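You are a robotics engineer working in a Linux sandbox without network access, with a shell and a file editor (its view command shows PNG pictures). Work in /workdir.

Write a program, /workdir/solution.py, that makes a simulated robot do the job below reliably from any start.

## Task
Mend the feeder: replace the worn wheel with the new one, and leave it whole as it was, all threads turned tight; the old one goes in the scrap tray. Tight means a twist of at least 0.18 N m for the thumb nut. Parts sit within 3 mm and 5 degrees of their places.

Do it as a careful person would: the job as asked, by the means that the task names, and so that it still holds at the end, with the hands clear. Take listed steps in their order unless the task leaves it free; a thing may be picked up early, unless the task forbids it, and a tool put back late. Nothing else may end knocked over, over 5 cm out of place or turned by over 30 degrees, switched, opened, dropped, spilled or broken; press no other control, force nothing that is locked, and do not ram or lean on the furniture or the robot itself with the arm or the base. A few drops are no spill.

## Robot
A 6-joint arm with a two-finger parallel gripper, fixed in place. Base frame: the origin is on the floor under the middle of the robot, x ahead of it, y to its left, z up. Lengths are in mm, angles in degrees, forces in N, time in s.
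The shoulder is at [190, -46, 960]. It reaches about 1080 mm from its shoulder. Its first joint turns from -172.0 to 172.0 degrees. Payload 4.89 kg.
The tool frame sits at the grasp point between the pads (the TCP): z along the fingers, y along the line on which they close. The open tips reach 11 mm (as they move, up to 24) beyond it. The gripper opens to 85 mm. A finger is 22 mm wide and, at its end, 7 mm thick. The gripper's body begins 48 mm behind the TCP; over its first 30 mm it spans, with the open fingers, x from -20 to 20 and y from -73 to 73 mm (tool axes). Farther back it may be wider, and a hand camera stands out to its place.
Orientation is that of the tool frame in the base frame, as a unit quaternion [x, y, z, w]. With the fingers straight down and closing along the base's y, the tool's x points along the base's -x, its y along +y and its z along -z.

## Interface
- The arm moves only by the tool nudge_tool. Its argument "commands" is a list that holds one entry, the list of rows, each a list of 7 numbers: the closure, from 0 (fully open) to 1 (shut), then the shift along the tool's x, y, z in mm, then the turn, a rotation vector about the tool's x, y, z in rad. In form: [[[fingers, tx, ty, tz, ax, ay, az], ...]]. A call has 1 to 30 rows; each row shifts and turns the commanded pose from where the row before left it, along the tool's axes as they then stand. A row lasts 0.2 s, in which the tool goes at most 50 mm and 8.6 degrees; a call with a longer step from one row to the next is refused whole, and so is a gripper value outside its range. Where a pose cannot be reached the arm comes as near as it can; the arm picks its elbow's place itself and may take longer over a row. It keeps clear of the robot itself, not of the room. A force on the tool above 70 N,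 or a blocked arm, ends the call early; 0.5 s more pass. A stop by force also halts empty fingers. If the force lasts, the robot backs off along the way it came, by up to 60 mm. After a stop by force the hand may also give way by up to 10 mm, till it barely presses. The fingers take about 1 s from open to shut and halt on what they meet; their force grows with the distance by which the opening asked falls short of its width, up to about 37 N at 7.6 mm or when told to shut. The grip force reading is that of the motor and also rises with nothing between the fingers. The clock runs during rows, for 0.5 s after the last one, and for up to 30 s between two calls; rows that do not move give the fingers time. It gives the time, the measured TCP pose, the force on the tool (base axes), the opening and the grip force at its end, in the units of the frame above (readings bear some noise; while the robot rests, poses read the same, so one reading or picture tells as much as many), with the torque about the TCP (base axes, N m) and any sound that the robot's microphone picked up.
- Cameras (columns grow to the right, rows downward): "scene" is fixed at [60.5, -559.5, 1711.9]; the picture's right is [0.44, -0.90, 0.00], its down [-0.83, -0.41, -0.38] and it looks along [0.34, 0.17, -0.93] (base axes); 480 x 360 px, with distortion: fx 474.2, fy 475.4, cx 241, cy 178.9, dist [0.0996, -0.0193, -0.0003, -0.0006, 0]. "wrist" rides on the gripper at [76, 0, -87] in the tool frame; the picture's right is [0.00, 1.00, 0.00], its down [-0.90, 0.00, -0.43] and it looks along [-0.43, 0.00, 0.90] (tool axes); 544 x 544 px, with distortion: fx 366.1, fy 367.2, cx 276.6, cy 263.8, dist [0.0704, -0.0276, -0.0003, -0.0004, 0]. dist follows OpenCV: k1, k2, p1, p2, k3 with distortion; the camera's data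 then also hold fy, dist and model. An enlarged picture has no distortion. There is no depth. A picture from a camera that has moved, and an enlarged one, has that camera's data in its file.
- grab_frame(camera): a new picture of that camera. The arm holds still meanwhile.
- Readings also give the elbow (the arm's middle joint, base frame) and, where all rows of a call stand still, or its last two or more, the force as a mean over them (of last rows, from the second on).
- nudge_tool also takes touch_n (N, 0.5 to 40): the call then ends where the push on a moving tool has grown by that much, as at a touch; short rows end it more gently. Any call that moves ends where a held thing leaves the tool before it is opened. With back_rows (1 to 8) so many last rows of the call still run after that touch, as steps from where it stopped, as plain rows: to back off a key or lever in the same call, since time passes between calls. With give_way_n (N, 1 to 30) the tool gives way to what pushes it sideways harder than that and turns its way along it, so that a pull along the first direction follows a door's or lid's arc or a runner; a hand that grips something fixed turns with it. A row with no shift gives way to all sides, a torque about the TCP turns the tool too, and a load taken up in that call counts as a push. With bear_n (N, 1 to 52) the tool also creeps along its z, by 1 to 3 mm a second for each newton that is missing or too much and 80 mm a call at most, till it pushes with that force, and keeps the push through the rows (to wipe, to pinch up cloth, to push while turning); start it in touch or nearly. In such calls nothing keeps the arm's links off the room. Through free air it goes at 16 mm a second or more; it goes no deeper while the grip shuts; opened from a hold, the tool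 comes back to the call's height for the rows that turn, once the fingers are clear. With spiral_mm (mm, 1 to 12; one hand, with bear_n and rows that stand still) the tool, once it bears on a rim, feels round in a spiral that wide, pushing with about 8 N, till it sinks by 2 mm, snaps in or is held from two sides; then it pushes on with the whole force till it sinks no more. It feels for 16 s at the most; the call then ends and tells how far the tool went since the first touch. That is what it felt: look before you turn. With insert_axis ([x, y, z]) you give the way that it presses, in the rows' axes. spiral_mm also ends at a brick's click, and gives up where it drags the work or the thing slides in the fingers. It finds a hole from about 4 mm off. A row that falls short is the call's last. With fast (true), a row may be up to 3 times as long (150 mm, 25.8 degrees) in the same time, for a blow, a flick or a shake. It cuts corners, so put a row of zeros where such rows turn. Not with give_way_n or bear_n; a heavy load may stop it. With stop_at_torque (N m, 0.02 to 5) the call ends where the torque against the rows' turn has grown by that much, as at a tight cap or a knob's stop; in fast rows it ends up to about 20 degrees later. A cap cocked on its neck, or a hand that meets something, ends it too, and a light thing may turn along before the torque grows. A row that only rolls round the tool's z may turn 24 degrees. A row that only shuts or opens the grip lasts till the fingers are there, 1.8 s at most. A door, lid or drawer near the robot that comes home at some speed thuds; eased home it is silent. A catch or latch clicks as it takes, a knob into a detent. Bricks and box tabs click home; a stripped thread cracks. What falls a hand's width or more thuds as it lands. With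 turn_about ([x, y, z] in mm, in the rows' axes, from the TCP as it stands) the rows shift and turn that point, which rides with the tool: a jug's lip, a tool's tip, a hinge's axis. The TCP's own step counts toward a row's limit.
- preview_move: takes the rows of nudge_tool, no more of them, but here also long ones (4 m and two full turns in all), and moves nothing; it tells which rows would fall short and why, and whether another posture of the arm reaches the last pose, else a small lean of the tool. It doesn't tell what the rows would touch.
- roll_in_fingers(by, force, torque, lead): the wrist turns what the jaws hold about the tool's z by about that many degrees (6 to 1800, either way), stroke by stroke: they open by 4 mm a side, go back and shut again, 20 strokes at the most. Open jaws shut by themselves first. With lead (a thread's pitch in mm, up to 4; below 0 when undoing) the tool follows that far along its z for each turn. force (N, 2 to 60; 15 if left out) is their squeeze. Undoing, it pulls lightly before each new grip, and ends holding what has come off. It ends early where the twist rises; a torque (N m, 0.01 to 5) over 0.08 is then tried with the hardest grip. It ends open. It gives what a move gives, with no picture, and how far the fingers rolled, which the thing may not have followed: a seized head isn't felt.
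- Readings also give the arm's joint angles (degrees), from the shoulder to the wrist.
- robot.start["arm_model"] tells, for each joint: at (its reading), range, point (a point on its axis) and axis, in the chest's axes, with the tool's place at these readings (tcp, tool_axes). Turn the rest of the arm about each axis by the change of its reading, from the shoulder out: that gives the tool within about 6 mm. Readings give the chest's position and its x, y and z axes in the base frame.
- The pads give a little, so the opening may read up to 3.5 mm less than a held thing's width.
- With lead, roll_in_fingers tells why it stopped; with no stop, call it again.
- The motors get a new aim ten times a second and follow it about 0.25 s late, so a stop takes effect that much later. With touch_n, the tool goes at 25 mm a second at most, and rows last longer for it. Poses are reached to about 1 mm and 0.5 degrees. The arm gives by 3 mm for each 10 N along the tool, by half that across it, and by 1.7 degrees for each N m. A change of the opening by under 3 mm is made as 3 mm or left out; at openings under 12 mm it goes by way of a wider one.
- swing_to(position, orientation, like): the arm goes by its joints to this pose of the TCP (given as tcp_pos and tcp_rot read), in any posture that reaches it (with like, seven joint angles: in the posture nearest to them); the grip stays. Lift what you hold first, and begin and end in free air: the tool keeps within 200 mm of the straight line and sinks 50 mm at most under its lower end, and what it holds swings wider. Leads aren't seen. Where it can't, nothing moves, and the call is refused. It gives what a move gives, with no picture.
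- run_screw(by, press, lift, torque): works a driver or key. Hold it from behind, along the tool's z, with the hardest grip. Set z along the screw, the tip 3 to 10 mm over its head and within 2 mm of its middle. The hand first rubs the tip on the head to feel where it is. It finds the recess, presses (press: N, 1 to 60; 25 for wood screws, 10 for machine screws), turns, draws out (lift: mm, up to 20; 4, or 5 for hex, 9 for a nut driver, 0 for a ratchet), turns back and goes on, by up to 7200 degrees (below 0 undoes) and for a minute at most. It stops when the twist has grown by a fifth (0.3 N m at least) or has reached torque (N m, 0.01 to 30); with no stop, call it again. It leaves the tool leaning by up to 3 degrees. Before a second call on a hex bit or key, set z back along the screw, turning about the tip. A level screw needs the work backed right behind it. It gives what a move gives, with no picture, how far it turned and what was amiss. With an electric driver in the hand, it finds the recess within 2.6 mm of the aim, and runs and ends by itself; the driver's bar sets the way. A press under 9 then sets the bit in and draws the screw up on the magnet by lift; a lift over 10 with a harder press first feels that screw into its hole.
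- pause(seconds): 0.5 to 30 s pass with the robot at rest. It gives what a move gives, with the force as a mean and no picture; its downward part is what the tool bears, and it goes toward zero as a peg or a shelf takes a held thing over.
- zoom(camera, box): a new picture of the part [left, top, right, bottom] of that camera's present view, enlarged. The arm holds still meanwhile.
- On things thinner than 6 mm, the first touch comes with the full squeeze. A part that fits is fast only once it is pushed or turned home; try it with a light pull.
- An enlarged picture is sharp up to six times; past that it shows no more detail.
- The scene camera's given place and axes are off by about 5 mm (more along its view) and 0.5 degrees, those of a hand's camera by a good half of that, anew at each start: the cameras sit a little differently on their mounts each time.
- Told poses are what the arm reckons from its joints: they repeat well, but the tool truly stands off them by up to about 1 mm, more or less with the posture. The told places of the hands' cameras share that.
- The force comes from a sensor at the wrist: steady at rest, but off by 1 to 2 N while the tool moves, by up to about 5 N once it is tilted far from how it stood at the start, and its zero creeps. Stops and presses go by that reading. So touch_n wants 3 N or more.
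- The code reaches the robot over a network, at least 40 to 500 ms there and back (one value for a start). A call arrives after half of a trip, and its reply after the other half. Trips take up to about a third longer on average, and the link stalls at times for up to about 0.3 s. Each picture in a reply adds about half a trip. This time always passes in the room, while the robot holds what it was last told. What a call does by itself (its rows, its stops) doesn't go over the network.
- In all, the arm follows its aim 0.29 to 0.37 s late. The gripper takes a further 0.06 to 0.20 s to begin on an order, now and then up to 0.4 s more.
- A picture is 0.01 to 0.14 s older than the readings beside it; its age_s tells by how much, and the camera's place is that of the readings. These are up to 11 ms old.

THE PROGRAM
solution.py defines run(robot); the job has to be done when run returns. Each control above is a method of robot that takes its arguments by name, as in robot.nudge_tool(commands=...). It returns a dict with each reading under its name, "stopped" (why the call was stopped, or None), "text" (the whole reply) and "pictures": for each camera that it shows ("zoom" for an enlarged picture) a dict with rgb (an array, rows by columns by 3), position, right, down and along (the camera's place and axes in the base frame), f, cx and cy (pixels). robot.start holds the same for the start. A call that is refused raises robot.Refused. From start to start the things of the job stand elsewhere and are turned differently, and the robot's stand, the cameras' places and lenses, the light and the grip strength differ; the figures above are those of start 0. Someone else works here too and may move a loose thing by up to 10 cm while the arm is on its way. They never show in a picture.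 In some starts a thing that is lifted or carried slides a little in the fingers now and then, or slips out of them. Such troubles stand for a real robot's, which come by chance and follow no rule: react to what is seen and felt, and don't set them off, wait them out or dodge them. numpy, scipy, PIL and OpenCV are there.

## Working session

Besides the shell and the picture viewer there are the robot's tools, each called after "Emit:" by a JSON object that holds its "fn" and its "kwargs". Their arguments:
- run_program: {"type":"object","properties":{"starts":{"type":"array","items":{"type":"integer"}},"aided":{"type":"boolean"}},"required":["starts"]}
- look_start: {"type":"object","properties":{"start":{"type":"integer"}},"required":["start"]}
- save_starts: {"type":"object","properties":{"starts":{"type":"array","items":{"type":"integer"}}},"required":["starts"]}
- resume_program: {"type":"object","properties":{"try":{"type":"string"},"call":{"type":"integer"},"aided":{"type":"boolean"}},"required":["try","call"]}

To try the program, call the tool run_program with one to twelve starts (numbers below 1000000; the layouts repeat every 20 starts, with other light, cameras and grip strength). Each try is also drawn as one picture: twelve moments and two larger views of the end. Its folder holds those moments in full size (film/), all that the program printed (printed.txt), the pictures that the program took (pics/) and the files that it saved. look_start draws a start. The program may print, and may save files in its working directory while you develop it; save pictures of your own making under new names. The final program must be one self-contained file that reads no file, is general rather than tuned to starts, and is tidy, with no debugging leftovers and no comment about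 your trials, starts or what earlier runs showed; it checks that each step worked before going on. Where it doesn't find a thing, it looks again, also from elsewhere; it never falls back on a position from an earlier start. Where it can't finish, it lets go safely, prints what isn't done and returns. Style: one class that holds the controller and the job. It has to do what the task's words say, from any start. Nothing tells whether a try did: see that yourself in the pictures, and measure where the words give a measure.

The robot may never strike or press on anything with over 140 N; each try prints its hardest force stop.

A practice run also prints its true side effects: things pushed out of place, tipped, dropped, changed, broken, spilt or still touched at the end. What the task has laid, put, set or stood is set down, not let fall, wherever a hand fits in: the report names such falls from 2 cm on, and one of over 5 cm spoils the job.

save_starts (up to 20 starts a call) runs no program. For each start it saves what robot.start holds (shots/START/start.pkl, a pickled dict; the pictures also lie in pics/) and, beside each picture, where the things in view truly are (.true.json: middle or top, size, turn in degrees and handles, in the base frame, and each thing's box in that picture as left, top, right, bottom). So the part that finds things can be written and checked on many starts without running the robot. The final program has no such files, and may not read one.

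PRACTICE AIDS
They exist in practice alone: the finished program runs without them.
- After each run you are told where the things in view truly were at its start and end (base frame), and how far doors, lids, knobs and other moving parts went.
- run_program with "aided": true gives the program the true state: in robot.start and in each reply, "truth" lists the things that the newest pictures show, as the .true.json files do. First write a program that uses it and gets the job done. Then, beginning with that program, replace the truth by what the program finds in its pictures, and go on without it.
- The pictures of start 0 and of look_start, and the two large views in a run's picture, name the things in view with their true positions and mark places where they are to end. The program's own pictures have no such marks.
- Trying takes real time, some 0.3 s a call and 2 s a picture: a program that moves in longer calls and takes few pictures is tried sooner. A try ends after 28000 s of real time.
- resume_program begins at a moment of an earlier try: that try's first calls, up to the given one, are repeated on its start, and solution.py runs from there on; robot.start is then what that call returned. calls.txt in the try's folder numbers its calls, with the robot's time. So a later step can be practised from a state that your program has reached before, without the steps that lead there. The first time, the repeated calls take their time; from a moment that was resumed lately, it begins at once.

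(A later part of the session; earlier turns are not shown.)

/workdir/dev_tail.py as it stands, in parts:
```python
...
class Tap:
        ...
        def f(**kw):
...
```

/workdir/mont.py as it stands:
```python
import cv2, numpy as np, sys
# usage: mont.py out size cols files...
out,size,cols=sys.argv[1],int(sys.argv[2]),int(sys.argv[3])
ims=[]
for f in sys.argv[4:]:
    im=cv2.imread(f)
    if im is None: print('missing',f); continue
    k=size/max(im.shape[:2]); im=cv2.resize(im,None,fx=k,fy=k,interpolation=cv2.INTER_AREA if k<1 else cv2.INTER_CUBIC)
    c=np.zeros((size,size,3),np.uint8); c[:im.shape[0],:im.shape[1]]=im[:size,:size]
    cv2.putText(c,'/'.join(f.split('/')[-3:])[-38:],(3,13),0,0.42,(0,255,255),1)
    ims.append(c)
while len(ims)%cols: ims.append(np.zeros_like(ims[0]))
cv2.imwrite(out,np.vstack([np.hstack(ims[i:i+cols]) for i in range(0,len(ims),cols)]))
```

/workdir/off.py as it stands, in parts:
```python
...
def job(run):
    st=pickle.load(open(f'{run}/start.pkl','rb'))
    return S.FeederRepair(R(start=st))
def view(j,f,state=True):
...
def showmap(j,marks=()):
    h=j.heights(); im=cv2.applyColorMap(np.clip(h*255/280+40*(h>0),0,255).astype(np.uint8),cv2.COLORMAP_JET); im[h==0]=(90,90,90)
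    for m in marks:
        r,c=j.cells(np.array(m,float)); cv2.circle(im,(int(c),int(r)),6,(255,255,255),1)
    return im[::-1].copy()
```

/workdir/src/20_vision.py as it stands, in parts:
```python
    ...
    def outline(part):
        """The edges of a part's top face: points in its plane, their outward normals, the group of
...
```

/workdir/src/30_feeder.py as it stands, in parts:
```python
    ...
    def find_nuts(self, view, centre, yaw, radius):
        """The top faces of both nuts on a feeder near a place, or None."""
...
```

Emit:
{"fn": "run_program", "kwargs": {"starts": [1,15,8,4], "aided": true}}

```text
start 1: the program ran to its end; ended at 454 s after 307 calls; force stops 0; side effects: feeder wheel is still touched; picture: runs/015_start1/film.png
truly, at the start (base frame, mm): new wheel middle [633.0, 299.0, 748.0], turned -77.0 degrees; feeder cover middle [580.0, 355.0, 835.0], turned 0.0 degrees; thumb nut middle [538.0, 355.0, 846.0], turned 0.0 degrees; thumb nut middle [622.0, 355.0, 846.0], turned 0.0 degrees; worn wheel middle [580.0, 355.0, 809.0], turned 0.0 degrees; scrap tray top [498.0, 220.0, 744.0], turned -11.0 degrees; blue plug middle [55.0, 295.0, 746.0], turned -90.0 degrees; yellow plug middle [123.0, 233.0, 747.0], turned -90.0 degrees; feeder leaflet middle [501.0, 656.0, 873.0], turned -10.0 degrees; insulating tape middle [220.0, 745.0, 749.0], turned 180.0 degrees
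truly, at the end (base frame, mm): new wheel middle [615.0, 239.0, 770.0], turned -71.0 degrees; feeder cover middle [369.0, 434.0, 744.0], turned 0.0 degrees; thumb nut middle [470.0, 415.0, 747.0], turned 21.0 degrees; worn wheel middle [497.0, 220.0, 752.0], turned -18.0 degrees; scrap tray top [498.0, 220.0, 744.0], turned -11.0 degrees; scrap tray middle [498.0, 220.0, 752.0], turned -11.0 degrees; feeder leaflet middle [501.0, 656.0, 873.0], turned -10.0 degrees
Trying again: 45.0 is not a number from 0.5 to 40.
Trying again: 45.0 is not a number from 0.5 to 40.
Trying again: 45.0 is not a number from 0.5 to 40.
Trying again: 45.0 is not a number from 0.5 to 40.
Trying again: 45.0 is not a number from 0.5 to 40.
Trying again: the new wheel is not where it was seen.
Trying again: no free spot was found for the new wheel.
Trying again: no free spot was found for the new wheel.
Trying again: no free spot was found for the new wheel.
Trying again: no free spot was found for the new wheel.
Trying again: no free spot was found for the new wheel.
Giving up: no free spot was found for the new wheel. Not done: fit the new wheel; fit the spacer bush; fit the cover; fit the left thumb nut; fit the right thumb nut.
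Trying again: no free spot was found for the new wheel.
Trying again: no free spot was found for the new wheel.
Trying again: no free spot was found for the new wheel.
The hand could not be cleared: no free spot was found for the new wheel.

start 15: the program ran to its end; ended at 630 s after 339 calls; force stops 0; side effects: feeder wheel is still touched; picture: runs/015_start15/film.png
truly, at the start (base frame, mm): new wheel middle [312.0, -587.0, 748.0], turned -49.0 degrees; spacer bush middle [455.0, -580.0, 824.0], turned -90.0 degrees; feeder cover middle [455.0, -580.0, 835.0], turned -90.0 degrees; thumb nut middle [455.0, -538.0, 846.0], turned -90.0 degrees; thumb nut middle [455.0, -622.0, 846.0], turned -90.0 degrees; worn wheel middle [455.0, -580.0, 809.0], turned -90.0 degrees; scrap tray top [526.0, -366.0, 744.0], turned -87.0 degrees; yellow plug middle [333.0, -123.0, 747.0], turned -180.0 degrees; blue plug middle [395.0, -54.0, 746.0], turned -180.0 degrees; scrap tray middle [526.0, -366.0, 752.0], turned -87.0 degrees
truly, at the end (base frame, mm): new wheel middle [313.0, -588.0, 770.0], turned -49.0 degrees; spacer bush middle [456.0, -450.0, 747.0], turned -93.0 degrees; feeder cover middle [455.0, -760.0, 744.0], turned -91.0 degrees; thumb nut middle [515.0, -470.0, 747.0], turned -70.0 degrees; thumb nut middle [555.0, -570.0, 747.0], turned 154.0 degrees; worn wheel middle [525.0, -365.0, 752.0], turned -82.0 degrees; scrap tray top [526.0, -366.0, 744.0], turned -87.0 degrees; scrap tray middle [526.0, -366.0, 752.0], turned -87.0 degrees
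Trying again: 45.0 is not a number from 0.5 to 40.
Trying again: 45.0 is not a number from 0.5 to 40.
Trying again: 45.0 is not a number from 0.5 to 40.
Trying again: 45.0 is not a number from 0.5 to 40.
Trying again: 45.0 is not a number from 0.5 to 40.
Trying again: the new wheel is not where it was seen.
Trying again: no free spot was found for the new wheel.
Trying again: no free spot was found for the new wheel.
Trying again: no free spot was found for the new wheel.
Trying again: no free spot was found for the new wheel.
Trying again: no free spot was found for the new wheel.
Giving up: no free spot was found for the new wheel. Not done: fit the new wheel; fit the spacer bush; fit the cover; fit the left thumb nut; fit the right thumb nut.
Trying again: no free spot was found for the new wheel.
Trying again: no free spot was found for the new wheel.
Trying again: no free spot was found for the new wheel.
The hand could not be cleared: no free spot was found for the new wheel.

start 8: the program ran to its end; ended at 457 s after 293 calls; force stops 0; side effects: feeder wheel is still touched; picture: runs/015_start8/film.png
truly, at the start (base frame, mm): new wheel middle [504.0, -861.0, 748.0], turned 145.0 degrees; feeder cover middle [405.0, -680.0, 835.0], turned -90.0 degrees; thumb nut middle [405.0, -638.0, 846.0], turned -90.0 degrees; thumb nut middle [405.0, -722.0, 846.0], turned -90.0 degrees; scrap tray top [484.0, -584.0, 744.0], turned 104.0 degrees; wiring chart middle [734.0, 50.0, 873.0], turned -90.0 degrees; insulating tape middle [795.0, -320.0, 749.0], turned 90.0 degrees
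truly, at the end (base frame, mm): new wheel middle [504.0, -860.0, 770.0], turned 145.0 degrees; spacer bush middle [466.0, -790.0, 747.0], turned -108.0 degrees; feeder cover middle [395.0, -460.0, 744.0], turned -90.0 degrees; thumb nut middle [355.0, -561.0, 747.0], turned -75.0 degrees; worn wheel middle [483.0, -584.0, 752.0], turned -99.0 degrees; scrap tray top [484.0, -584.0, 744.0], turned 104.0 degrees; feeder leaflet middle [723.0, -699.0, 873.0], turned -85.0 degrees; scrap tray middle [484.0, -584.0, 752.0], turned 104.0 degrees
Trying again: 45.0 is not a number from 0.5 to 40.
Trying again: 45.0 is not a number from 0.5 to 40.
Trying again: 45.0 is not a number from 0.5 to 40.
Trying again: 45.0 is not a number from 0.5 to 40.
Trying again: 45.0 is not a number from 0.5 to 40.
Trying again: no free spot was found for the new wheel.
Trying again: no free spot was found for the new wheel.
Trying again: no free spot was found for the new wheel.
Trying again: no free spot was found for the new wheel.
Trying again: no free spot was found for the new wheel.
Trying again: no free spot was found for the new wheel.
Giving up: no free spot was found for the new wheel. Not done: fit the new wheel; fit the spacer bush; fit the cover; fit the left thumb nut; fit the right thumb nut.
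Trying again: no free spot was found for the new wheel.
Trying again: no free spot was found for the new wheel.
Trying again: no free spot was found for the new wheel.
The hand could not be cleared: no free spot was found for the new wheel.

start 4: the program ran to its end; ended at 265 s after 179 calls; force stops 0; side effects: none; picture: runs/015_start4/film.png
truly, at the start (base frame, mm): new wheel middle [594.0, 436.0, 748.0], turned -38.0 degrees; feeder cover middle [630.0, 355.0, 835.0], turned 0.0 degrees; thumb nut middle [588.0, 355.0, 846.0], turned 0.0 degrees; thumb nut middle [672.0, 355.0, 846.0], turned 0.0 degrees; worn wheel middle [630.0, 355.0, 809.0], turned 0.0 degrees; scrap tray top [460.0, 310.0, 744.0], turned 134.0 degrees; scrap tray middle [460.0, 310.0, 752.0], turned 134.0 degrees; yellow plug middle [173.0, 233.0, 747.0], turned -90.0 degrees
truly, at the end (base frame, mm): new wheel middle [594.0, 436.0, 748.0], turned -38.0 degrees; feeder cover middle [630.0, 355.0, 835.0], turned 0.0 degrees; thumb nut middle [588.0, 355.0, 846.0], turned 0.0 degrees; thumb nut middle [672.0, 355.0, 846.0], turned 0.0 degrees; worn wheel middle [630.0, 355.0, 809.0], turned 0.0 degrees; scrap tray top [460.0, 310.0, 744.0], turned 134.0 degrees; scrap tray middle [460.0, 310.0, 752.0], turned 134.0 degrees; feeder leaflet middle [665.0, 641.0, 873.0], turned 18.0 degrees
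Trying again: the nuts were not seen from enough sides.
Trying again: the nuts were not seen from enough sides.
Trying again: the nuts were not seen from enough sides.
Trying again: the nuts were not seen from enough sides.
Trying again: the nuts were not seen from enough sides.
Trying again: the nuts were not seen from enough sides.
Giving up: the nuts were not seen from enough sides. Not done: look the work over; take off the left thumb nut; take off the right thumb nut; take off the cover; take off the spacer bush; put the worn wheel in the scrap tray; fit the new wheel; fit the spacer bush; fit the cover; fit the left thumb nut; fit the right thumb nut.
```

```bash
cd /workdir; grep '#' runs/015_start1/log.txt | cut -c1-200; echo; tail -70 runs/015_start1/log.txt | cut -c1-170
```

```text
   # measure_feeder [579.84, 354.87, 853.7 ], -0.04, [ 1.37,  0.08, -0.63], [-0.41, -0.18, -0.02]
   # sightings 'new wheel', [[631.81, 297.51, 755.7 ], [448.66, 193.77, 759.7 ]]
   # inspect 'new wheel', [631.81, 297.51, 755.7 ], [0.34, 1.62, 0.03], 'up', 0.0
   # note_hold 'left thumb nut', [-0.24,  0.  , 10.7 ], 0.01
   # draw_back 
   # note_hold 'right thumb nut', [ 0.1,  0. , 11.3], 0.14
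   # draw_back 
   # note_hold 'cover', [ 0.69,  0.  , 15.89], 0.17
   # draw_back 
   # note_hold 'spacer bush', [ 0.05, -0.  , 13.6 ], 0.05
   # draw_back 
   # note_hold 'worn wheel', [ 0.01, -0.  , 14.3 ], -0.07
   # draw_back 
   # sightings 'worn wheel', [[496.52, 220.17, 759.7 ], [445.05, 192.82, 759.7 ]]
   # inspect 'worn wheel', [496.52, 220.17, 759.7 ], [0.17, 0.32, 0.04], 'up', 0.0
   # sightings 'new wheel', [[632.41, 299.09, 755.7 ]]
   # inspect 'new wheel', [632.41, 299.09, 755.7 ], [-0.01,  0.32,  0.03], 'up', 0.0
   # best_stance 'new wheel', [632.39, 299.42, 769.73], 90, 0.0, 3.2
   # inspect 'new wheel', [632.39, 299.42, 755.73], None
   # draw_back 
   # sightings 'new wheel', [[615.3 , 238.23, 755.7 ]]
   # inspect 'new wheel', [615.3 , 238.23, 755.7 ], [0.42, 0.3 , 0.03], 'up', 0.0
   # best_stance 'new wheel', [615.73, 242.16, 769.25], 90, -15.0, 0.0
   # inspect 'new wheel', [615.72, 238.53, 755.73], [-0.51,  0.11,  0.5 ], 'up', 0.0
   # note_hold 'new wheel', [-0.37, -0.  , 13.54], -15.03
   # check_hold 'new wheel', 0.66, [-0.5 ,  0.19, 14.06], -15.35
   # draw_back 
   # draw_back 
   # draw_back 
   # draw_back 
   # draw_back 
   # draw_back 
   # draw_back 
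   # draw_back 

242 t375.2 nudg centre_on<reach_down<take_off<scrap p[579.5, 354.6, 863.4] j7=-67.8 F[-0.2, 0.6, 0.2] Mz0.02 o28.7/0   
243 t376.1 nudg centre_on<reach_down<take_off<scrap p[580.4, 355.4, 863.3] j7=-67.7 F[0.3, 0.4, 0.8] Mz-0.01 o28.7/0   
244 t377.0 nudg centre_on<reach_down<take_off<scrap p[579.6, 354.8, 863.4] j7=-67.8 F[0.4, -0.3, 0.2] Mz0.01 o28.7/0   
245 t379.6 nudg reach_down<take_off<scrap p[579.8, 354.9, 830.8] j7=-67.8 F[0.3, -0.8, -0.7] Mz0.01 o28.7/0 {'touch_n': 5.0}  
246 t380.9 nudg open_to<squeeze<take_off<scrap p[579.8, 354.9, 831.0] j7=-67.8 F[0.3, -0.4, -0.5] Mz0.01 o24.1/33   
   # note_hold 'worn wheel', [ 0.01, -0.  , 14.3 ], -0.07
   # draw_back 
247 t382.9 nudg move_to_height<travel<scrap p[579.8, 354.9, 879.9] j7=-67.8 F[0.4, 0.0, -1.4] Mz0.01 o24.1/32   
248 t386.4 nudg travel<scrap p[496.6, 220.4, 848.0] j7=-61.0 F[-0.4, 0.1, -0.1] Mz0.01 o24.1/33   
249 t387.9 nudg travel<scrap p[496.6, 220.2, 805.4] j7=-61.2 F[-0.6, -0.2, -0.5] Mz0.02 o24.1/33   
251 t388.8 grab look<scrap p[496.6, 220.2, 805.5] j7=-61.2 F[-0.2, -0.5, -0.6] Mz0.01 o24.1/33   
252 t389.8 nudg move_to_height<set_down<scrap p[496.6, 220.5, 798.0] j7=-61.2 F[0.0, -0.1, -0.7] Mz0.02 o24.1/33   
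253 t393.6 nudg move_to_height<set_down<scrap p[497.0, 220.3, 773.8] j7=-61.2 F[-0.2, 0.1, 0.3] Mz0.03 o24.1/33 {'touch_n': 4.0} stopped in row 16: the force on the tool 
254 t395.1 nudg open_to<set_down<scrap p[497.0, 220.3, 773.8] j7=-61.2 F[-0.2, 0.0, 0.2] Mz0.04 o34.8/0   
255 t396.6 nudg move_to_height<set_down<scrap p[496.6, 220.2, 798.9] j7=-61.2 F[-0.6, -0.3, -1.3] Mz0.02 o34.8/0   
256 t398.2 nudg move_to_height<travel<overlook<find_tray p[496.8, 220.6, 905.1] j7=-61.2 F[0.1, 0.2, -0.7] Mz0.02 o34.8/0   
257 t400.3 nudg travel<overlook<find_tray<scrap p[496.4, 220.0, 929.6] j7=-15.3 F[0.3, -0.1, -0.7] Mz-0.01 o34.8/0   
259 t401.2 grab look<overlook<find_tray<scrap p[496.7, 220.1, 929.3] j7=-15.4 F[0.2, -0.2, -0.9] Mz-0.01 o34.8/0   
260 t402.5 nudg travel<overlook<all_sightings<find p[496.7, 220.1, 929.3] j7=-15.9 F[0.1, -0.7, -0.6] Mz0.0 o34.8/0   
262 t403.4 grab look<overlook<all_sightings<find p[496.7, 220.1, 929.3] j7=-15.9 F[0.3, -0.4, -0.6] Mz0.0 o34.8/0   
   # sightings 'worn wheel', [[496.52, 220.17, 759.7 ], [445.05, 192.82, 759.7 ]]
263 t407.5 nudg travel<overlook<find<scrap p[496.7, 220.1, 930.2] j7=-15.9 F[1.0, -0.2, -1.1] Mz0.01 o34.8/0   
265 t408.4 grab look<overlook<find<scrap p[496.7, 220.1, 930.1] j7=-15.9 F[0.7, -0.2, -0.9] Mz0.01 o34.8/0   
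267 t409.5 zoom look_closely<inspect<find<scrap p[496.7, 220.1, 930.1] j7=-15.9 F[1.2, 0.0, -0.8] Mz0.0 o34.8/0   
   # inspect 'worn wheel', [496.52, 220.17, 759.7 ], [0.17, 0.32, 0.04], 'up', 0.0
268 t412.0 nudg travel<overlook<all_sightings<find p[633.1, 299.2, 929.1] j7=-11.7 F[-0.3, -0.5, -0.3] Mz0.01 o34.8/0   
270 t412.9 grab look<overlook<all_sightings<find p[632.8, 298.8, 929.6] j7=-11.7 F[-0.2, -0.7, -0.1] Mz0.02 o34.8/0   
   # sightings 'new wheel', [[632.41, 299.09, 755.7 ]]
271 t415.9 nudg travel<overlook<find<pick_up p[632.1, 299.8, 929.4] j7=-11.6 F[-0.4, -0.5, -0.5] Mz0.02 o34.8/0   
273 t416.8 grab look<overlook<find<pick_up p[632.1, 299.7, 929.5] j7=-11.6 F[-0.3, -0.7, -0.5] Mz0.02 o34.8/0   
275 t417.8 zoom look_closely<inspect<find<pick_up p[632.2, 299.7, 929.5] j7=-11.6 F[-0.5, -0.4, -0.6] Mz0.01 o34.8/0   
   # inspect 'new wheel', [632.41, 299.09, 755.7 ], [-0.01,  0.32,  0.03], 'up', 0.0
   # best_stance 'new wheel', [632.39, 299.42, 769.73], 90, 0.0, 3.2
276 t419.4 nudg open_to<grasp<pick_up<refit p[632.1, 299.8, 929.4] j7=-11.6 F[-0.3, -0.3, -0.3] Mz0.01 o34.8/0   
277 t421.9 nudg travel<grasp<pick_up<refit p[632.4, 299.0, 905.1] j7=-74.5 F[-0.8, -0.5, -0.2] Mz0.0 o34.8/0   
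278 t423.4 nudg travel<grasp<pick_up<refit p[632.6, 298.8, 799.6] j7=-74.4 F[0.8, -0.3, 0.0] Mz0.0 o34.8/0   
280 t424.3 zoom look_closely<inspect<grasp<pick_up p[632.4, 298.7, 799.3] j7=-74.4 F[0.5, -0.3, 0.1] Mz0.0 o34.8/0   
   # inspect 'new wheel', [632.39, 299.42, 755.73], None
281 t425.7 nudg open_to<draw_back p[632.4, 298.7, 799.4] j7=-74.4 F[0.4, -0.3, -0.1] Mz0.01 o40.0/0   
282 t428.2 nudg move_to_height<draw_back p[632.3, 298.7, 904.9] j7=-74.4 F[-0.4, -0.6, -0.5] Mz0.01 o40.0/0   
   # draw_back 
283 t430.7 nudg travel<overlook<all_sightings<find p[632.5, 299.8, 929.9] j7=-11.9 F[-0.7, -1.2, -0.1] Mz0.0 o40.0/0   
285 t431.6 grab look<overlook<all_sightings<find p[632.5, 299.8, 929.8] j7=-12.0 F[-0.6, -0.3, 0.0] Mz-0.01 o40.0/0   
   # sightings 'new wheel', [[615.3 , 238.23, 755.7 ]]
286 t434.2 nudg travel<overlook<find<pick_up p[615.6, 238.1, 929.8] j7=-13.1 F[0.6, 0.0, 0.1] Mz0.04 o40.0/0   
288 t435.1 grab look<overlook<find<pick_up p[615.7, 238.6, 929.7] j7=-13.0 F[0.5, 0.1, 0.0] Mz0.04 o40.0/0   
290 t436.1 zoom look_closely<inspect<find<pick_up p[615.7, 238.6, 929.7] j7=-13.0 F[0.3, 0.1, 0.1] Mz0.03 o40.0/0   
   # inspect 'new wheel', [615.3 , 238.23, 755.7 ], [0.42, 0.3 , 0.03], 'up', 0.0
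   # best_stance 'new wheel', [615.73, 242.16, 769.25], 90, -15.0, 0.0
291 t440.6 nudg open_to<grasp<pick_up<refit p[615.7, 238.6, 929.7] j7=-13.0 F[0.8, 0.2, 0.3] Mz0.04 o34.8/0   
292 t443.3 nudg travel<grasp<pick_up<refit p[615.0, 241.9, 905.0] j7=-73.0 F[-0.8, 0.4, 0.1] Mz0.05 o34.8/0   
293 t444.8 nudg travel<grasp<pick_up<refit p[615.3, 242.1, 799.3] j7=-72.9 F[0.4, -0.3, 0.0] Mz-0.01 o34.8/0   
295 t445.7 zoom look_closely<inspect<grasp<pick_up p[615.4, 242.2, 799.7] j7=-72.9 F[0.2, -0.6, -0.1] Mz0.0 o34.8/0   
   # inspect 'new wheel', [615.72, 238.53, 755.73], [-0.51,  0.11,  0.5 ], 'up', 0.0
296 t448.5 nudg reach_down<grasp<pick_up<refit p[615.5, 242.4, 769.2] j7=-72.9 F[-1.4, -0.7, 0.3] Mz0.07 o34.8/0 {'touch_n': 5.0}  
297 t449.4 nudg reach_down<grasp<pick_up<refit p[615.7, 242.2, 770.2] j7=-72.9 F[-1.2, -0.6, 0.0] Mz0.05 o34.8/0 {'touch_n': 5.0}  
298 t450.3 nudg reach_down<grasp<pick_up<refit p[614.9, 241.8, 769.3] j7=-72.9 F[-0.7, 0.2, 0.2] Mz0.04 o34.8/0 {'touch_n': 5.0}  
299 t451.8 nudg open_to<squeeze<grasp<pick_up p[614.8, 241.8, 769.4] j7=-72.9 F[-1.0, 0.0, 0.2] Mz0.04 o24.1/33   
   # note_hold 'new wheel', [-0.37, -0.  , 13.54], -15.03
300 t453.1 nudg move_to_height<pick_up<refit p[614.7, 241.9, 791.6] j7=-72.9 F[-0.7, 0.3, -0.6] Mz0.04 o24.1/33   
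302 t454.1 zoom look_closely<check_hold<pick_up<refit p[614.7, 241.9, 791.5] j7=-72.9 F[-0.8, 0.7, -0.6] Mz0.03 o24.1/33   
   # check_hold 'new wheel', 0.66, [-0.5 ,  0.19, 14.06], -15.35
   # draw_back 
   # draw_back 
   # draw_back 
   # draw_back 
   # draw_back 
   # draw_back 
   # draw_back 
   # draw_back 
```

```bash
cd /workdir; head -40 runs/015_start4/log.txt | cut -c1-170; ls runs/015_start4 | head -40
```

```text
1 t0.9 nudg open_to<locate_feeder<survey p[315.0, 383.1, 1068.1] j7=39.4 F[-0.1, -0.1, 0.0] Mz0.0 o85.3/0   
2 t1.9 nudg move_to_height<locate_feeder<survey p[315.1, 382.8, 1080.0] j7=39.4 F[-0.2, 0.0, -0.4] Mz-0.02 o85.3/0   
4 t2.9 grab look<locate_feeder<survey p[315.2, 382.9, 1079.9] j7=39.4 F[-0.2, 0.2, -0.5] Mz-0.01 o85.3/0   
5 t6.2 nudg travel<overlook<try_feeder<locate_feeder p[712.2, 520.3, 1080.0] j7=-9.6 F[-0.1, 0.0, -0.7] Mz0.01 o85.3/0   
7 t7.2 grab look<overlook<try_feeder<locate_feeder p[712.1, 520.3, 1079.8] j7=-9.5 F[-0.2, 0.2, -0.7] Mz-0.01 o85.3/0   
8 t9.5 nudg travel<overlook<try_feeder<locate_feeder p[633.5, 362.0, 1080.7] j7=-11.5 F[-0.1, 0.0, -0.2] Mz0.0 o85.3/0   
10 t10.5 grab look<overlook<try_feeder<locate_feeder p[633.5, 362.5, 1080.6] j7=-11.4 F[0.1, 0.1, -0.1] Mz-0.01 o85.3/0   
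11 t14.1 nudg travel<measure_feeder<survey p[626.7, 350.2, 1023.7] j7=-69.8 F[-0.3, -0.1, 0.0] Mz0.0 o85.3/0   
13 t15.0 grab look<measure_feeder<survey p[626.7, 350.2, 1023.7] j7=-69.7 F[-0.4, 0.2, 0.1] Mz0.0 o85.3/0   
14 t16.5 nudg travel<measure_feeder<survey p[626.0, 351.3, 1022.8] j7=-69.6 F[0.0, 0.0, -0.1] Mz0.0 o85.3/0   
15 t18.3 nudg travel<measure_feeder<survey p[625.9, 349.5, 908.0] j7=-69.8 F[0.3, 0.0, 0.0] Mz0.0 o85.3/0   
17 t19.2 grab look<measure_feeder<survey p[625.8, 349.5, 908.4] j7=-69.8 F[0.2, -0.1, 0.2] Mz0.01 o85.3/0   
18 t23.1 nudg travel<measure_feeder<survey p[626.4, 350.7, 914.2] j7=20.1 F[-0.1, 0.5, -0.5] Mz-0.01 o85.3/0   
20 t24.1 grab look<measure_feeder<survey p[626.5, 350.7, 914.1] j7=20.0 F[0.1, 0.4, -0.5] Mz0.0 o85.3/0   
21 t27.0 nudg travel<measure_feeder<survey p[626.1, 350.6, 963.6] j7=70.3 F[-0.5, 0.0, -0.7] Mz-0.02 o85.3/0   
23 t28.0 grab look<measure_feeder<survey p[626.0, 350.6, 963.5] j7=70.2 F[-0.4, 0.0, -0.6] Mz-0.02 o85.3/0   
24 t35.2 nudg travel<measure_feeder<survey p[626.2, 350.7, 918.9] j7=-138.9 F[0.4, -0.2, 0.6] Mz0.01 o85.3/0   
25 t36.6 nudg travel<measure_feeder<survey p[626.2, 350.7, 914.2] j7=-160.1 F[-0.3, -0.1, -0.5] Mz0.0 o85.3/0   
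27 t37.5 grab look<measure_feeder<survey p[626.2, 350.7, 914.2] j7=-160.0 F[-0.4, -0.1, -0.4] Mz0.0 o85.3/0   
28 t39.1 nudg open_to<draw_back p[626.2, 350.7, 914.2] j7=-160.0 F[-0.5, 0.0, -0.4] Mz0.01 o85.3/0   
29 t40.0 nudg move_to_height<draw_back p[626.1, 350.6, 914.3] j7=-160.1 F[-0.1, -0.1, -0.1] Mz0.0 o85.3/0   
   # draw_back 
30 t41.0 nudg open_to<locate_feeder<survey p[626.2, 350.6, 914.2] j7=-160.1 F[-0.1, 0.0, -0.2] Mz0.0 o85.3/0   
31 t43.2 nudg move_to_height<locate_feeder<survey p[626.4, 350.1, 1080.6] j7=-160.2 F[-0.2, 0.1, -0.3] Mz-0.02 o85.3/0   
33 t44.1 grab look<locate_feeder<survey p[626.4, 350.1, 1080.2] j7=-160.2 F[0.1, 0.1, -0.4] Mz-0.02 o85.3/0   
34 t49.4 nudg travel<overlook<try_feeder<locate_feeder p[713.0, 520.3, 1079.5] j7=-9.6 F[-0.2, -0.2, -0.9] Mz-0.01 o85.3/0   
36 t50.4 grab look<overlook<try_feeder<locate_feeder p[713.2, 520.1, 1079.5] j7=-9.7 F[-0.3, -0.5, -0.8] Mz0.0 o85.3/0   
37 t52.9 nudg travel<overlook<try_feeder<locate_feeder p[632.0, 362.7, 1080.3] j7=-11.2 F[0.0, 0.1, -0.2] Mz0.01 o85.3/0   
39 t53.9 grab look<overlook<try_feeder<locate_feeder p[632.1, 363.0, 1080.4] j7=-11.1 F[0.1, 0.2, -0.3] Mz0.0 o85.3/0   
40 t57.5 nudg travel<measure_feeder<survey p[624.8, 350.5, 1023.8] j7=-69.3 F[-0.2, 0.0, -0.4] Mz0.0 o85.3/0   
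42 t58.5 grab look<measure_feeder<survey p[624.8, 350.4, 1024.0] j7=-69.3 F[0.1, 0.2, -0.3] Mz0.01 o85.3/0   
43 t60.0 nudg travel<measure_feeder<survey p[625.3, 351.3, 1023.6] j7=-69.7 F[-0.1, 0.2, -0.2] Mz0.0 o85.3/0   
44 t61.8 nudg travel<measure_feeder<survey p[625.4, 349.7, 909.0] j7=-69.8 F[-0.4, -0.1, -0.5] Mz0.01 o85.3/0   
46 t62.8 grab look<measure_feeder<survey p[625.3, 349.8, 909.2] j7=-69.8 F[-0.3, -0.2, -0.1] Mz0.01 o85.3/0   
47 t66.9 nudg travel<measure_feeder<survey p[625.1, 350.6, 913.3] j7=20.5 F[-0.3, 0.2, -0.3] Mz0.0 o85.3/0   
49 t67.8 grab look<measure_feeder<survey p[625.1, 350.6, 913.5] j7=20.4 F[-0.1, 0.2, -0.5] Mz0.0 o85.3/0   
50 t70.8 nudg travel<measure_feeder<survey p[624.8, 350.7, 964.5] j7=70.7 F[0.0, -0.3, -0.5] Mz-0.02 o85.3/0   
52 t71.8 grab look<measure_feeder<survey p[624.8, 350.7, 964.5] j7=70.6 F[-0.3, -0.1, -0.6] Mz0.0 o85.3/0   
53 t79.1 nudg travel<measure_feeder<survey p[625.4, 350.8, 918.4] j7=-138.6 F[-0.3, 0.4, -0.1] Mz0.0 o85.3/0   
54 t80.4 nudg travel<measure_feeder<survey p[625.3, 350.6, 914.1] j7=-159.4 F[-0.1, 0.2, 0.0] Mz0.0 o85.3/0   
calls.txt
film
film.png
log.txt
pics
printed.txt
solution.py
start.pkl
v004.jpg
v004.pkl
v007.jpg
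v007.pkl
v010.jpg
v010.pkl
v013.jpg
v013.pkl
v017.jpg
v017.pkl
v020.jpg
v020.pkl
v023.jpg
v023.pkl
v027.jpg
v027.pkl
v033.jpg
v033.pkl
v036.jpg
v036.pkl
v039.jpg
v039.pkl
v042.jpg
v042.pkl
v046.jpg
v046.pkl
v049.jpg
v049.pkl
v052.jpg
v052.pkl
v056.jpg
v056.pkl
```

```bash
cd /workdir; R=runs/015_start4; python3 mont.py m.png 500 3 $R/v013.jpg $R/v017.jpg $R/v020.jpg $R/v023.jpg $R/v027.jpg runs/015_start1/v280.jpg
cat > t14.py <<'EOF'
from off import *
r='runs/015_start4'
for n in (13,17,20,23,27):
    j=job(r); v=view(j,f'{r}/v{n:03d}.pkl')
    fits=j.find_nuts(v,j.feeder.centre,j.feeder.yaw,22.)
    print(n,fits and [(f.centre,round(f.share,2),round(f.found[f.outline.group==0].mean(),2)) for f in fits])
EOF
python3 t14.py; grep '#' runs/015_start15/log.txt | tail -22| cut -c1-200
```

```text
13 [(array([591.03, 349.89, 869.5 ]), np.float64(0.81), np.float64(0.77)), (array([671.96, 347.88, 874.37]), np.float64(0.86), np.float64(0.38))]
17 [(array([590.53, 350.97, 864.86]), np.float64(0.85), np.float64(0.46)), (array([673.71, 350.8 , 864.99]), np.float64(0.85), np.float64(0.54))]
20 [(array([582.81, 353.18, 869.4 ]), np.float64(0.85), np.float64(0.46)), (array([669.52, 353.  , 863.38]), np.float64(0.93), np.float64(0.92))]
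23 [(array([584.54, 357.07, 866.04]), np.float64(0.87), np.float64(0.42)), (array([666.64, 357.31, 867.72]), np.float64(0.7), np.float64(0.54))]
27 [(array([594.86, 356.41, 867.69]), np.float64(0.78), np.float64(0.46)), (array([676.4 , 356.85, 866.15]), np.float64(0.86), np.float64(0.54))]
   # draw_back 
   # sightings 'worn wheel', [[ 525.05, -364.78,  760.4 ], [ 656.62, -432.43,  756.4 ]]
   # inspect 'worn wheel', [ 525.05, -364.78,  760.4 ], [ 0.4 , -0.27,  0.04], 'up', 0.0
   # sightings 'new wheel', [[ 312.43, -587.65,  756.4 ]]
   # inspect 'new wheel', [ 312.43, -587.65,  756.4 ], [ 0.37, -0.05,  0.03], 'up', 0.0
   # best_stance 'new wheel', [ 322.84, -587.75,  767.89], -180, 18.0, 6.2
   # inspect 'new wheel', [ 312.8 , -587.7 ,  756.43], None
   # draw_back 
   # sightings 'new wheel', [[ 312.45, -587.34,  756.4 ]]
   # inspect 'new wheel', [ 312.45, -587.34,  756.4 ], [ 0.2 , -0.09,  0.04], 'up', 0.0
   # best_stance 'new wheel', [ 313.63, -586.87,  772.43], -150, 26.0, 21.0
   # inspect 'new wheel', [ 312.65, -587.42,  756.44], [-0.28, -0.19,  0.25], 'up', 0.0
   # note_hold 'new wheel', [ 6.23, -0.  , 14.33], 26.06
   # check_hold 'new wheel', 0.86, [ 5.86,  0.14, 14.95], 25.63
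   # draw_back 
   # draw_back 
   # draw_back 
   # draw_back 
   # draw_back 
   # draw_back 
   # draw_back 
   # draw_back 
```

View /workdir/m.png

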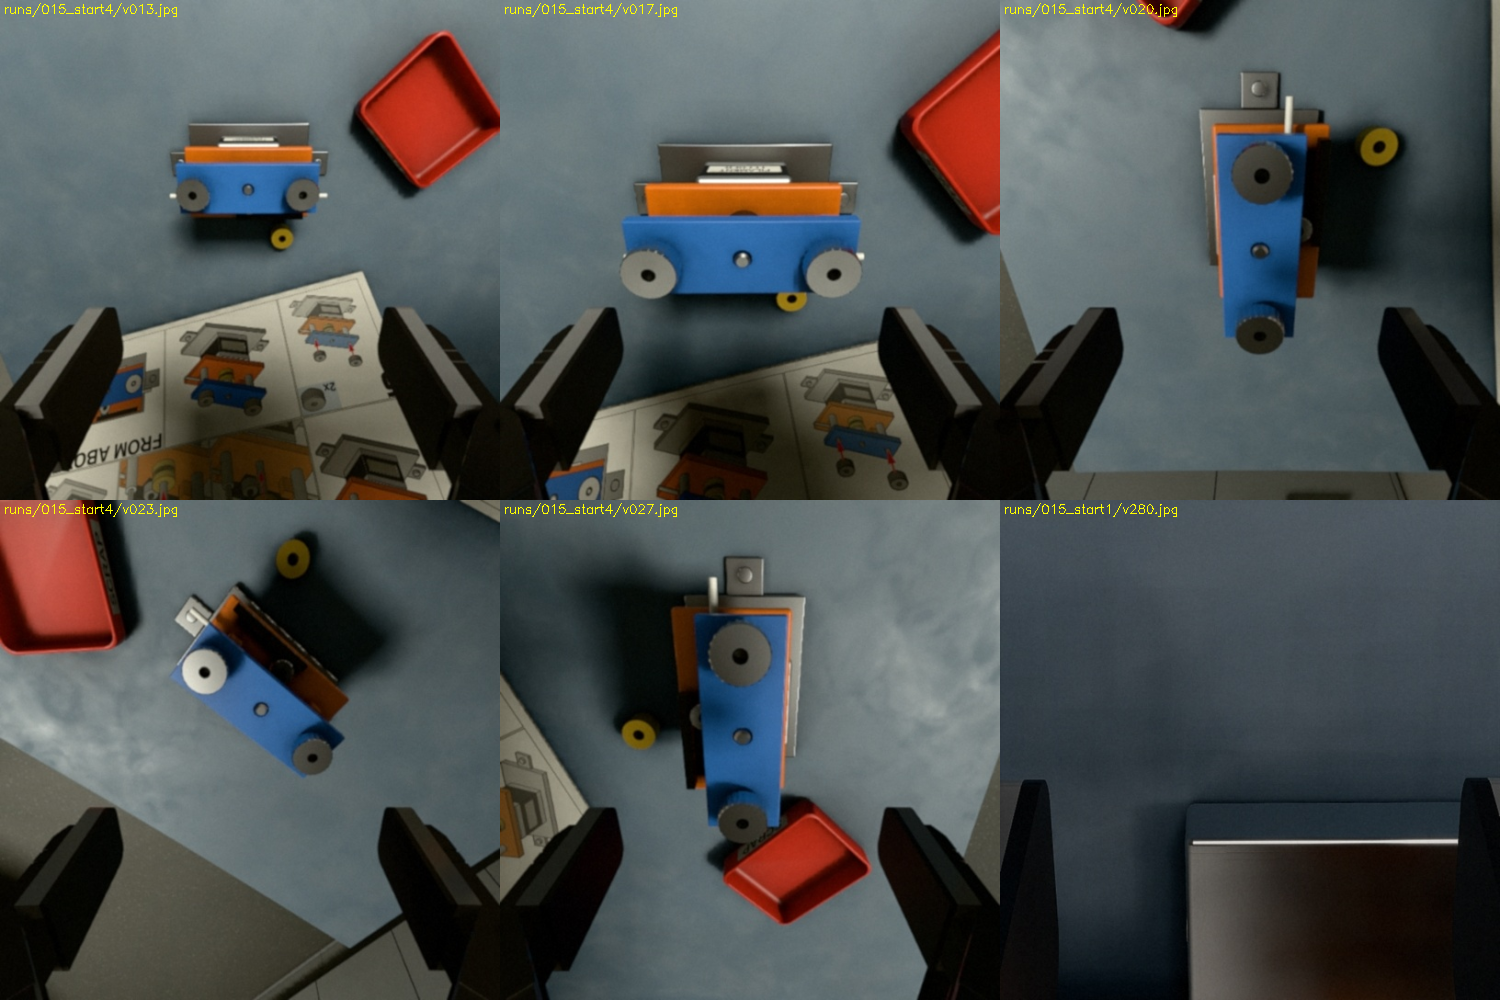

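```bash
cd /workdir; grep -B3 -A3 "inspect 'new wheel', \[ 312.8 " runs/015_start15/log.txt | cut -c1-170; cat > t15.py <<'EOF'
from off import *
ims=[]
for r in ('runs/015_start15','runs/015_start1','runs/015_start8'):
    f=sorted(glob.glob(r+'/v*.pkl'))[-1]
    j=job(r); v=view(j,f); ims.append(showmap(j,[c.centre for c in j.last_seen.values()]))
cv2.imwrite('m2.png',np.hstack(ims))
EOF
python3 t15.py; ls runs/015_start15/v3*.jpg
```

```text
310 t582.7 nudg travel<grasp<pick_up<refit p[322.8, -587.9, 905.8] j7=109.9 F[-1.3, -0.2, 0.1] Mz0.0 o34.7/0   
311 t584.6 nudg travel<grasp<pick_up<refit p[322.7, -587.7, 797.3] j7=109.8 F[-1.5, 0.2, 0.1] Mz0.01 o34.7/0   
313 t586.0 zoom look_closely<inspect<grasp<pick_up p[322.7, -587.7, 797.4] j7=109.8 F[-1.2, 0.5, 0.2] Mz0.03 o34.7/0   
   # inspect 'new wheel', [ 312.8 , -587.7 ,  756.43], None
314 t588.6 nudg open_to<draw_back p[322.7, -587.7, 797.3] j7=109.8 F[-1.6, 0.6, 0.4] Mz0.03 o40.0/0   
315 t591.7 nudg move_to_height<draw_back p[323.1, -587.1, 905.5] j7=109.8 F[-0.9, 0.2, 0.1] Mz0.01 o40.0/0   
   # draw_back 
runs/015_start15/v300.jpg
runs/015_start15/v303.jpg
runs/015_start15/v306.jpg
runs/015_start15/v308.jpg
runs/015_start15/v313.jpg
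runs/015_start15/v318.jpg
runs/015_start15/v321.jpg
runs/015_start15/v323.jpg
runs/015_start15/v328.jpg
runs/015_start15/v334.jpg
```

View /workdir/m2.png

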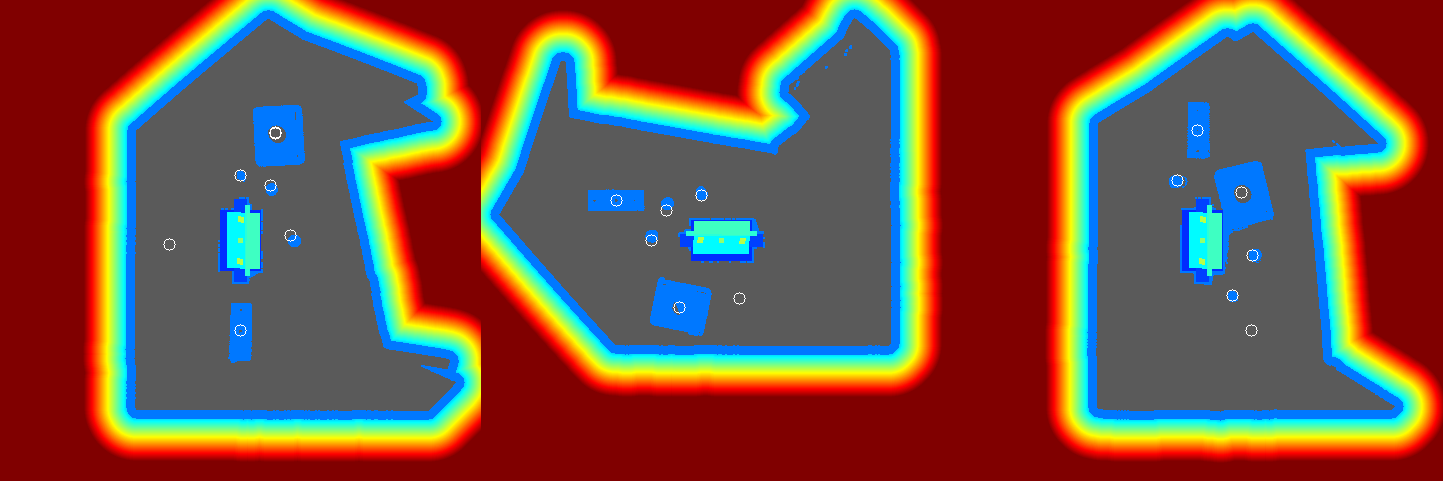

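View /workdir/runs/015_start15/film.png

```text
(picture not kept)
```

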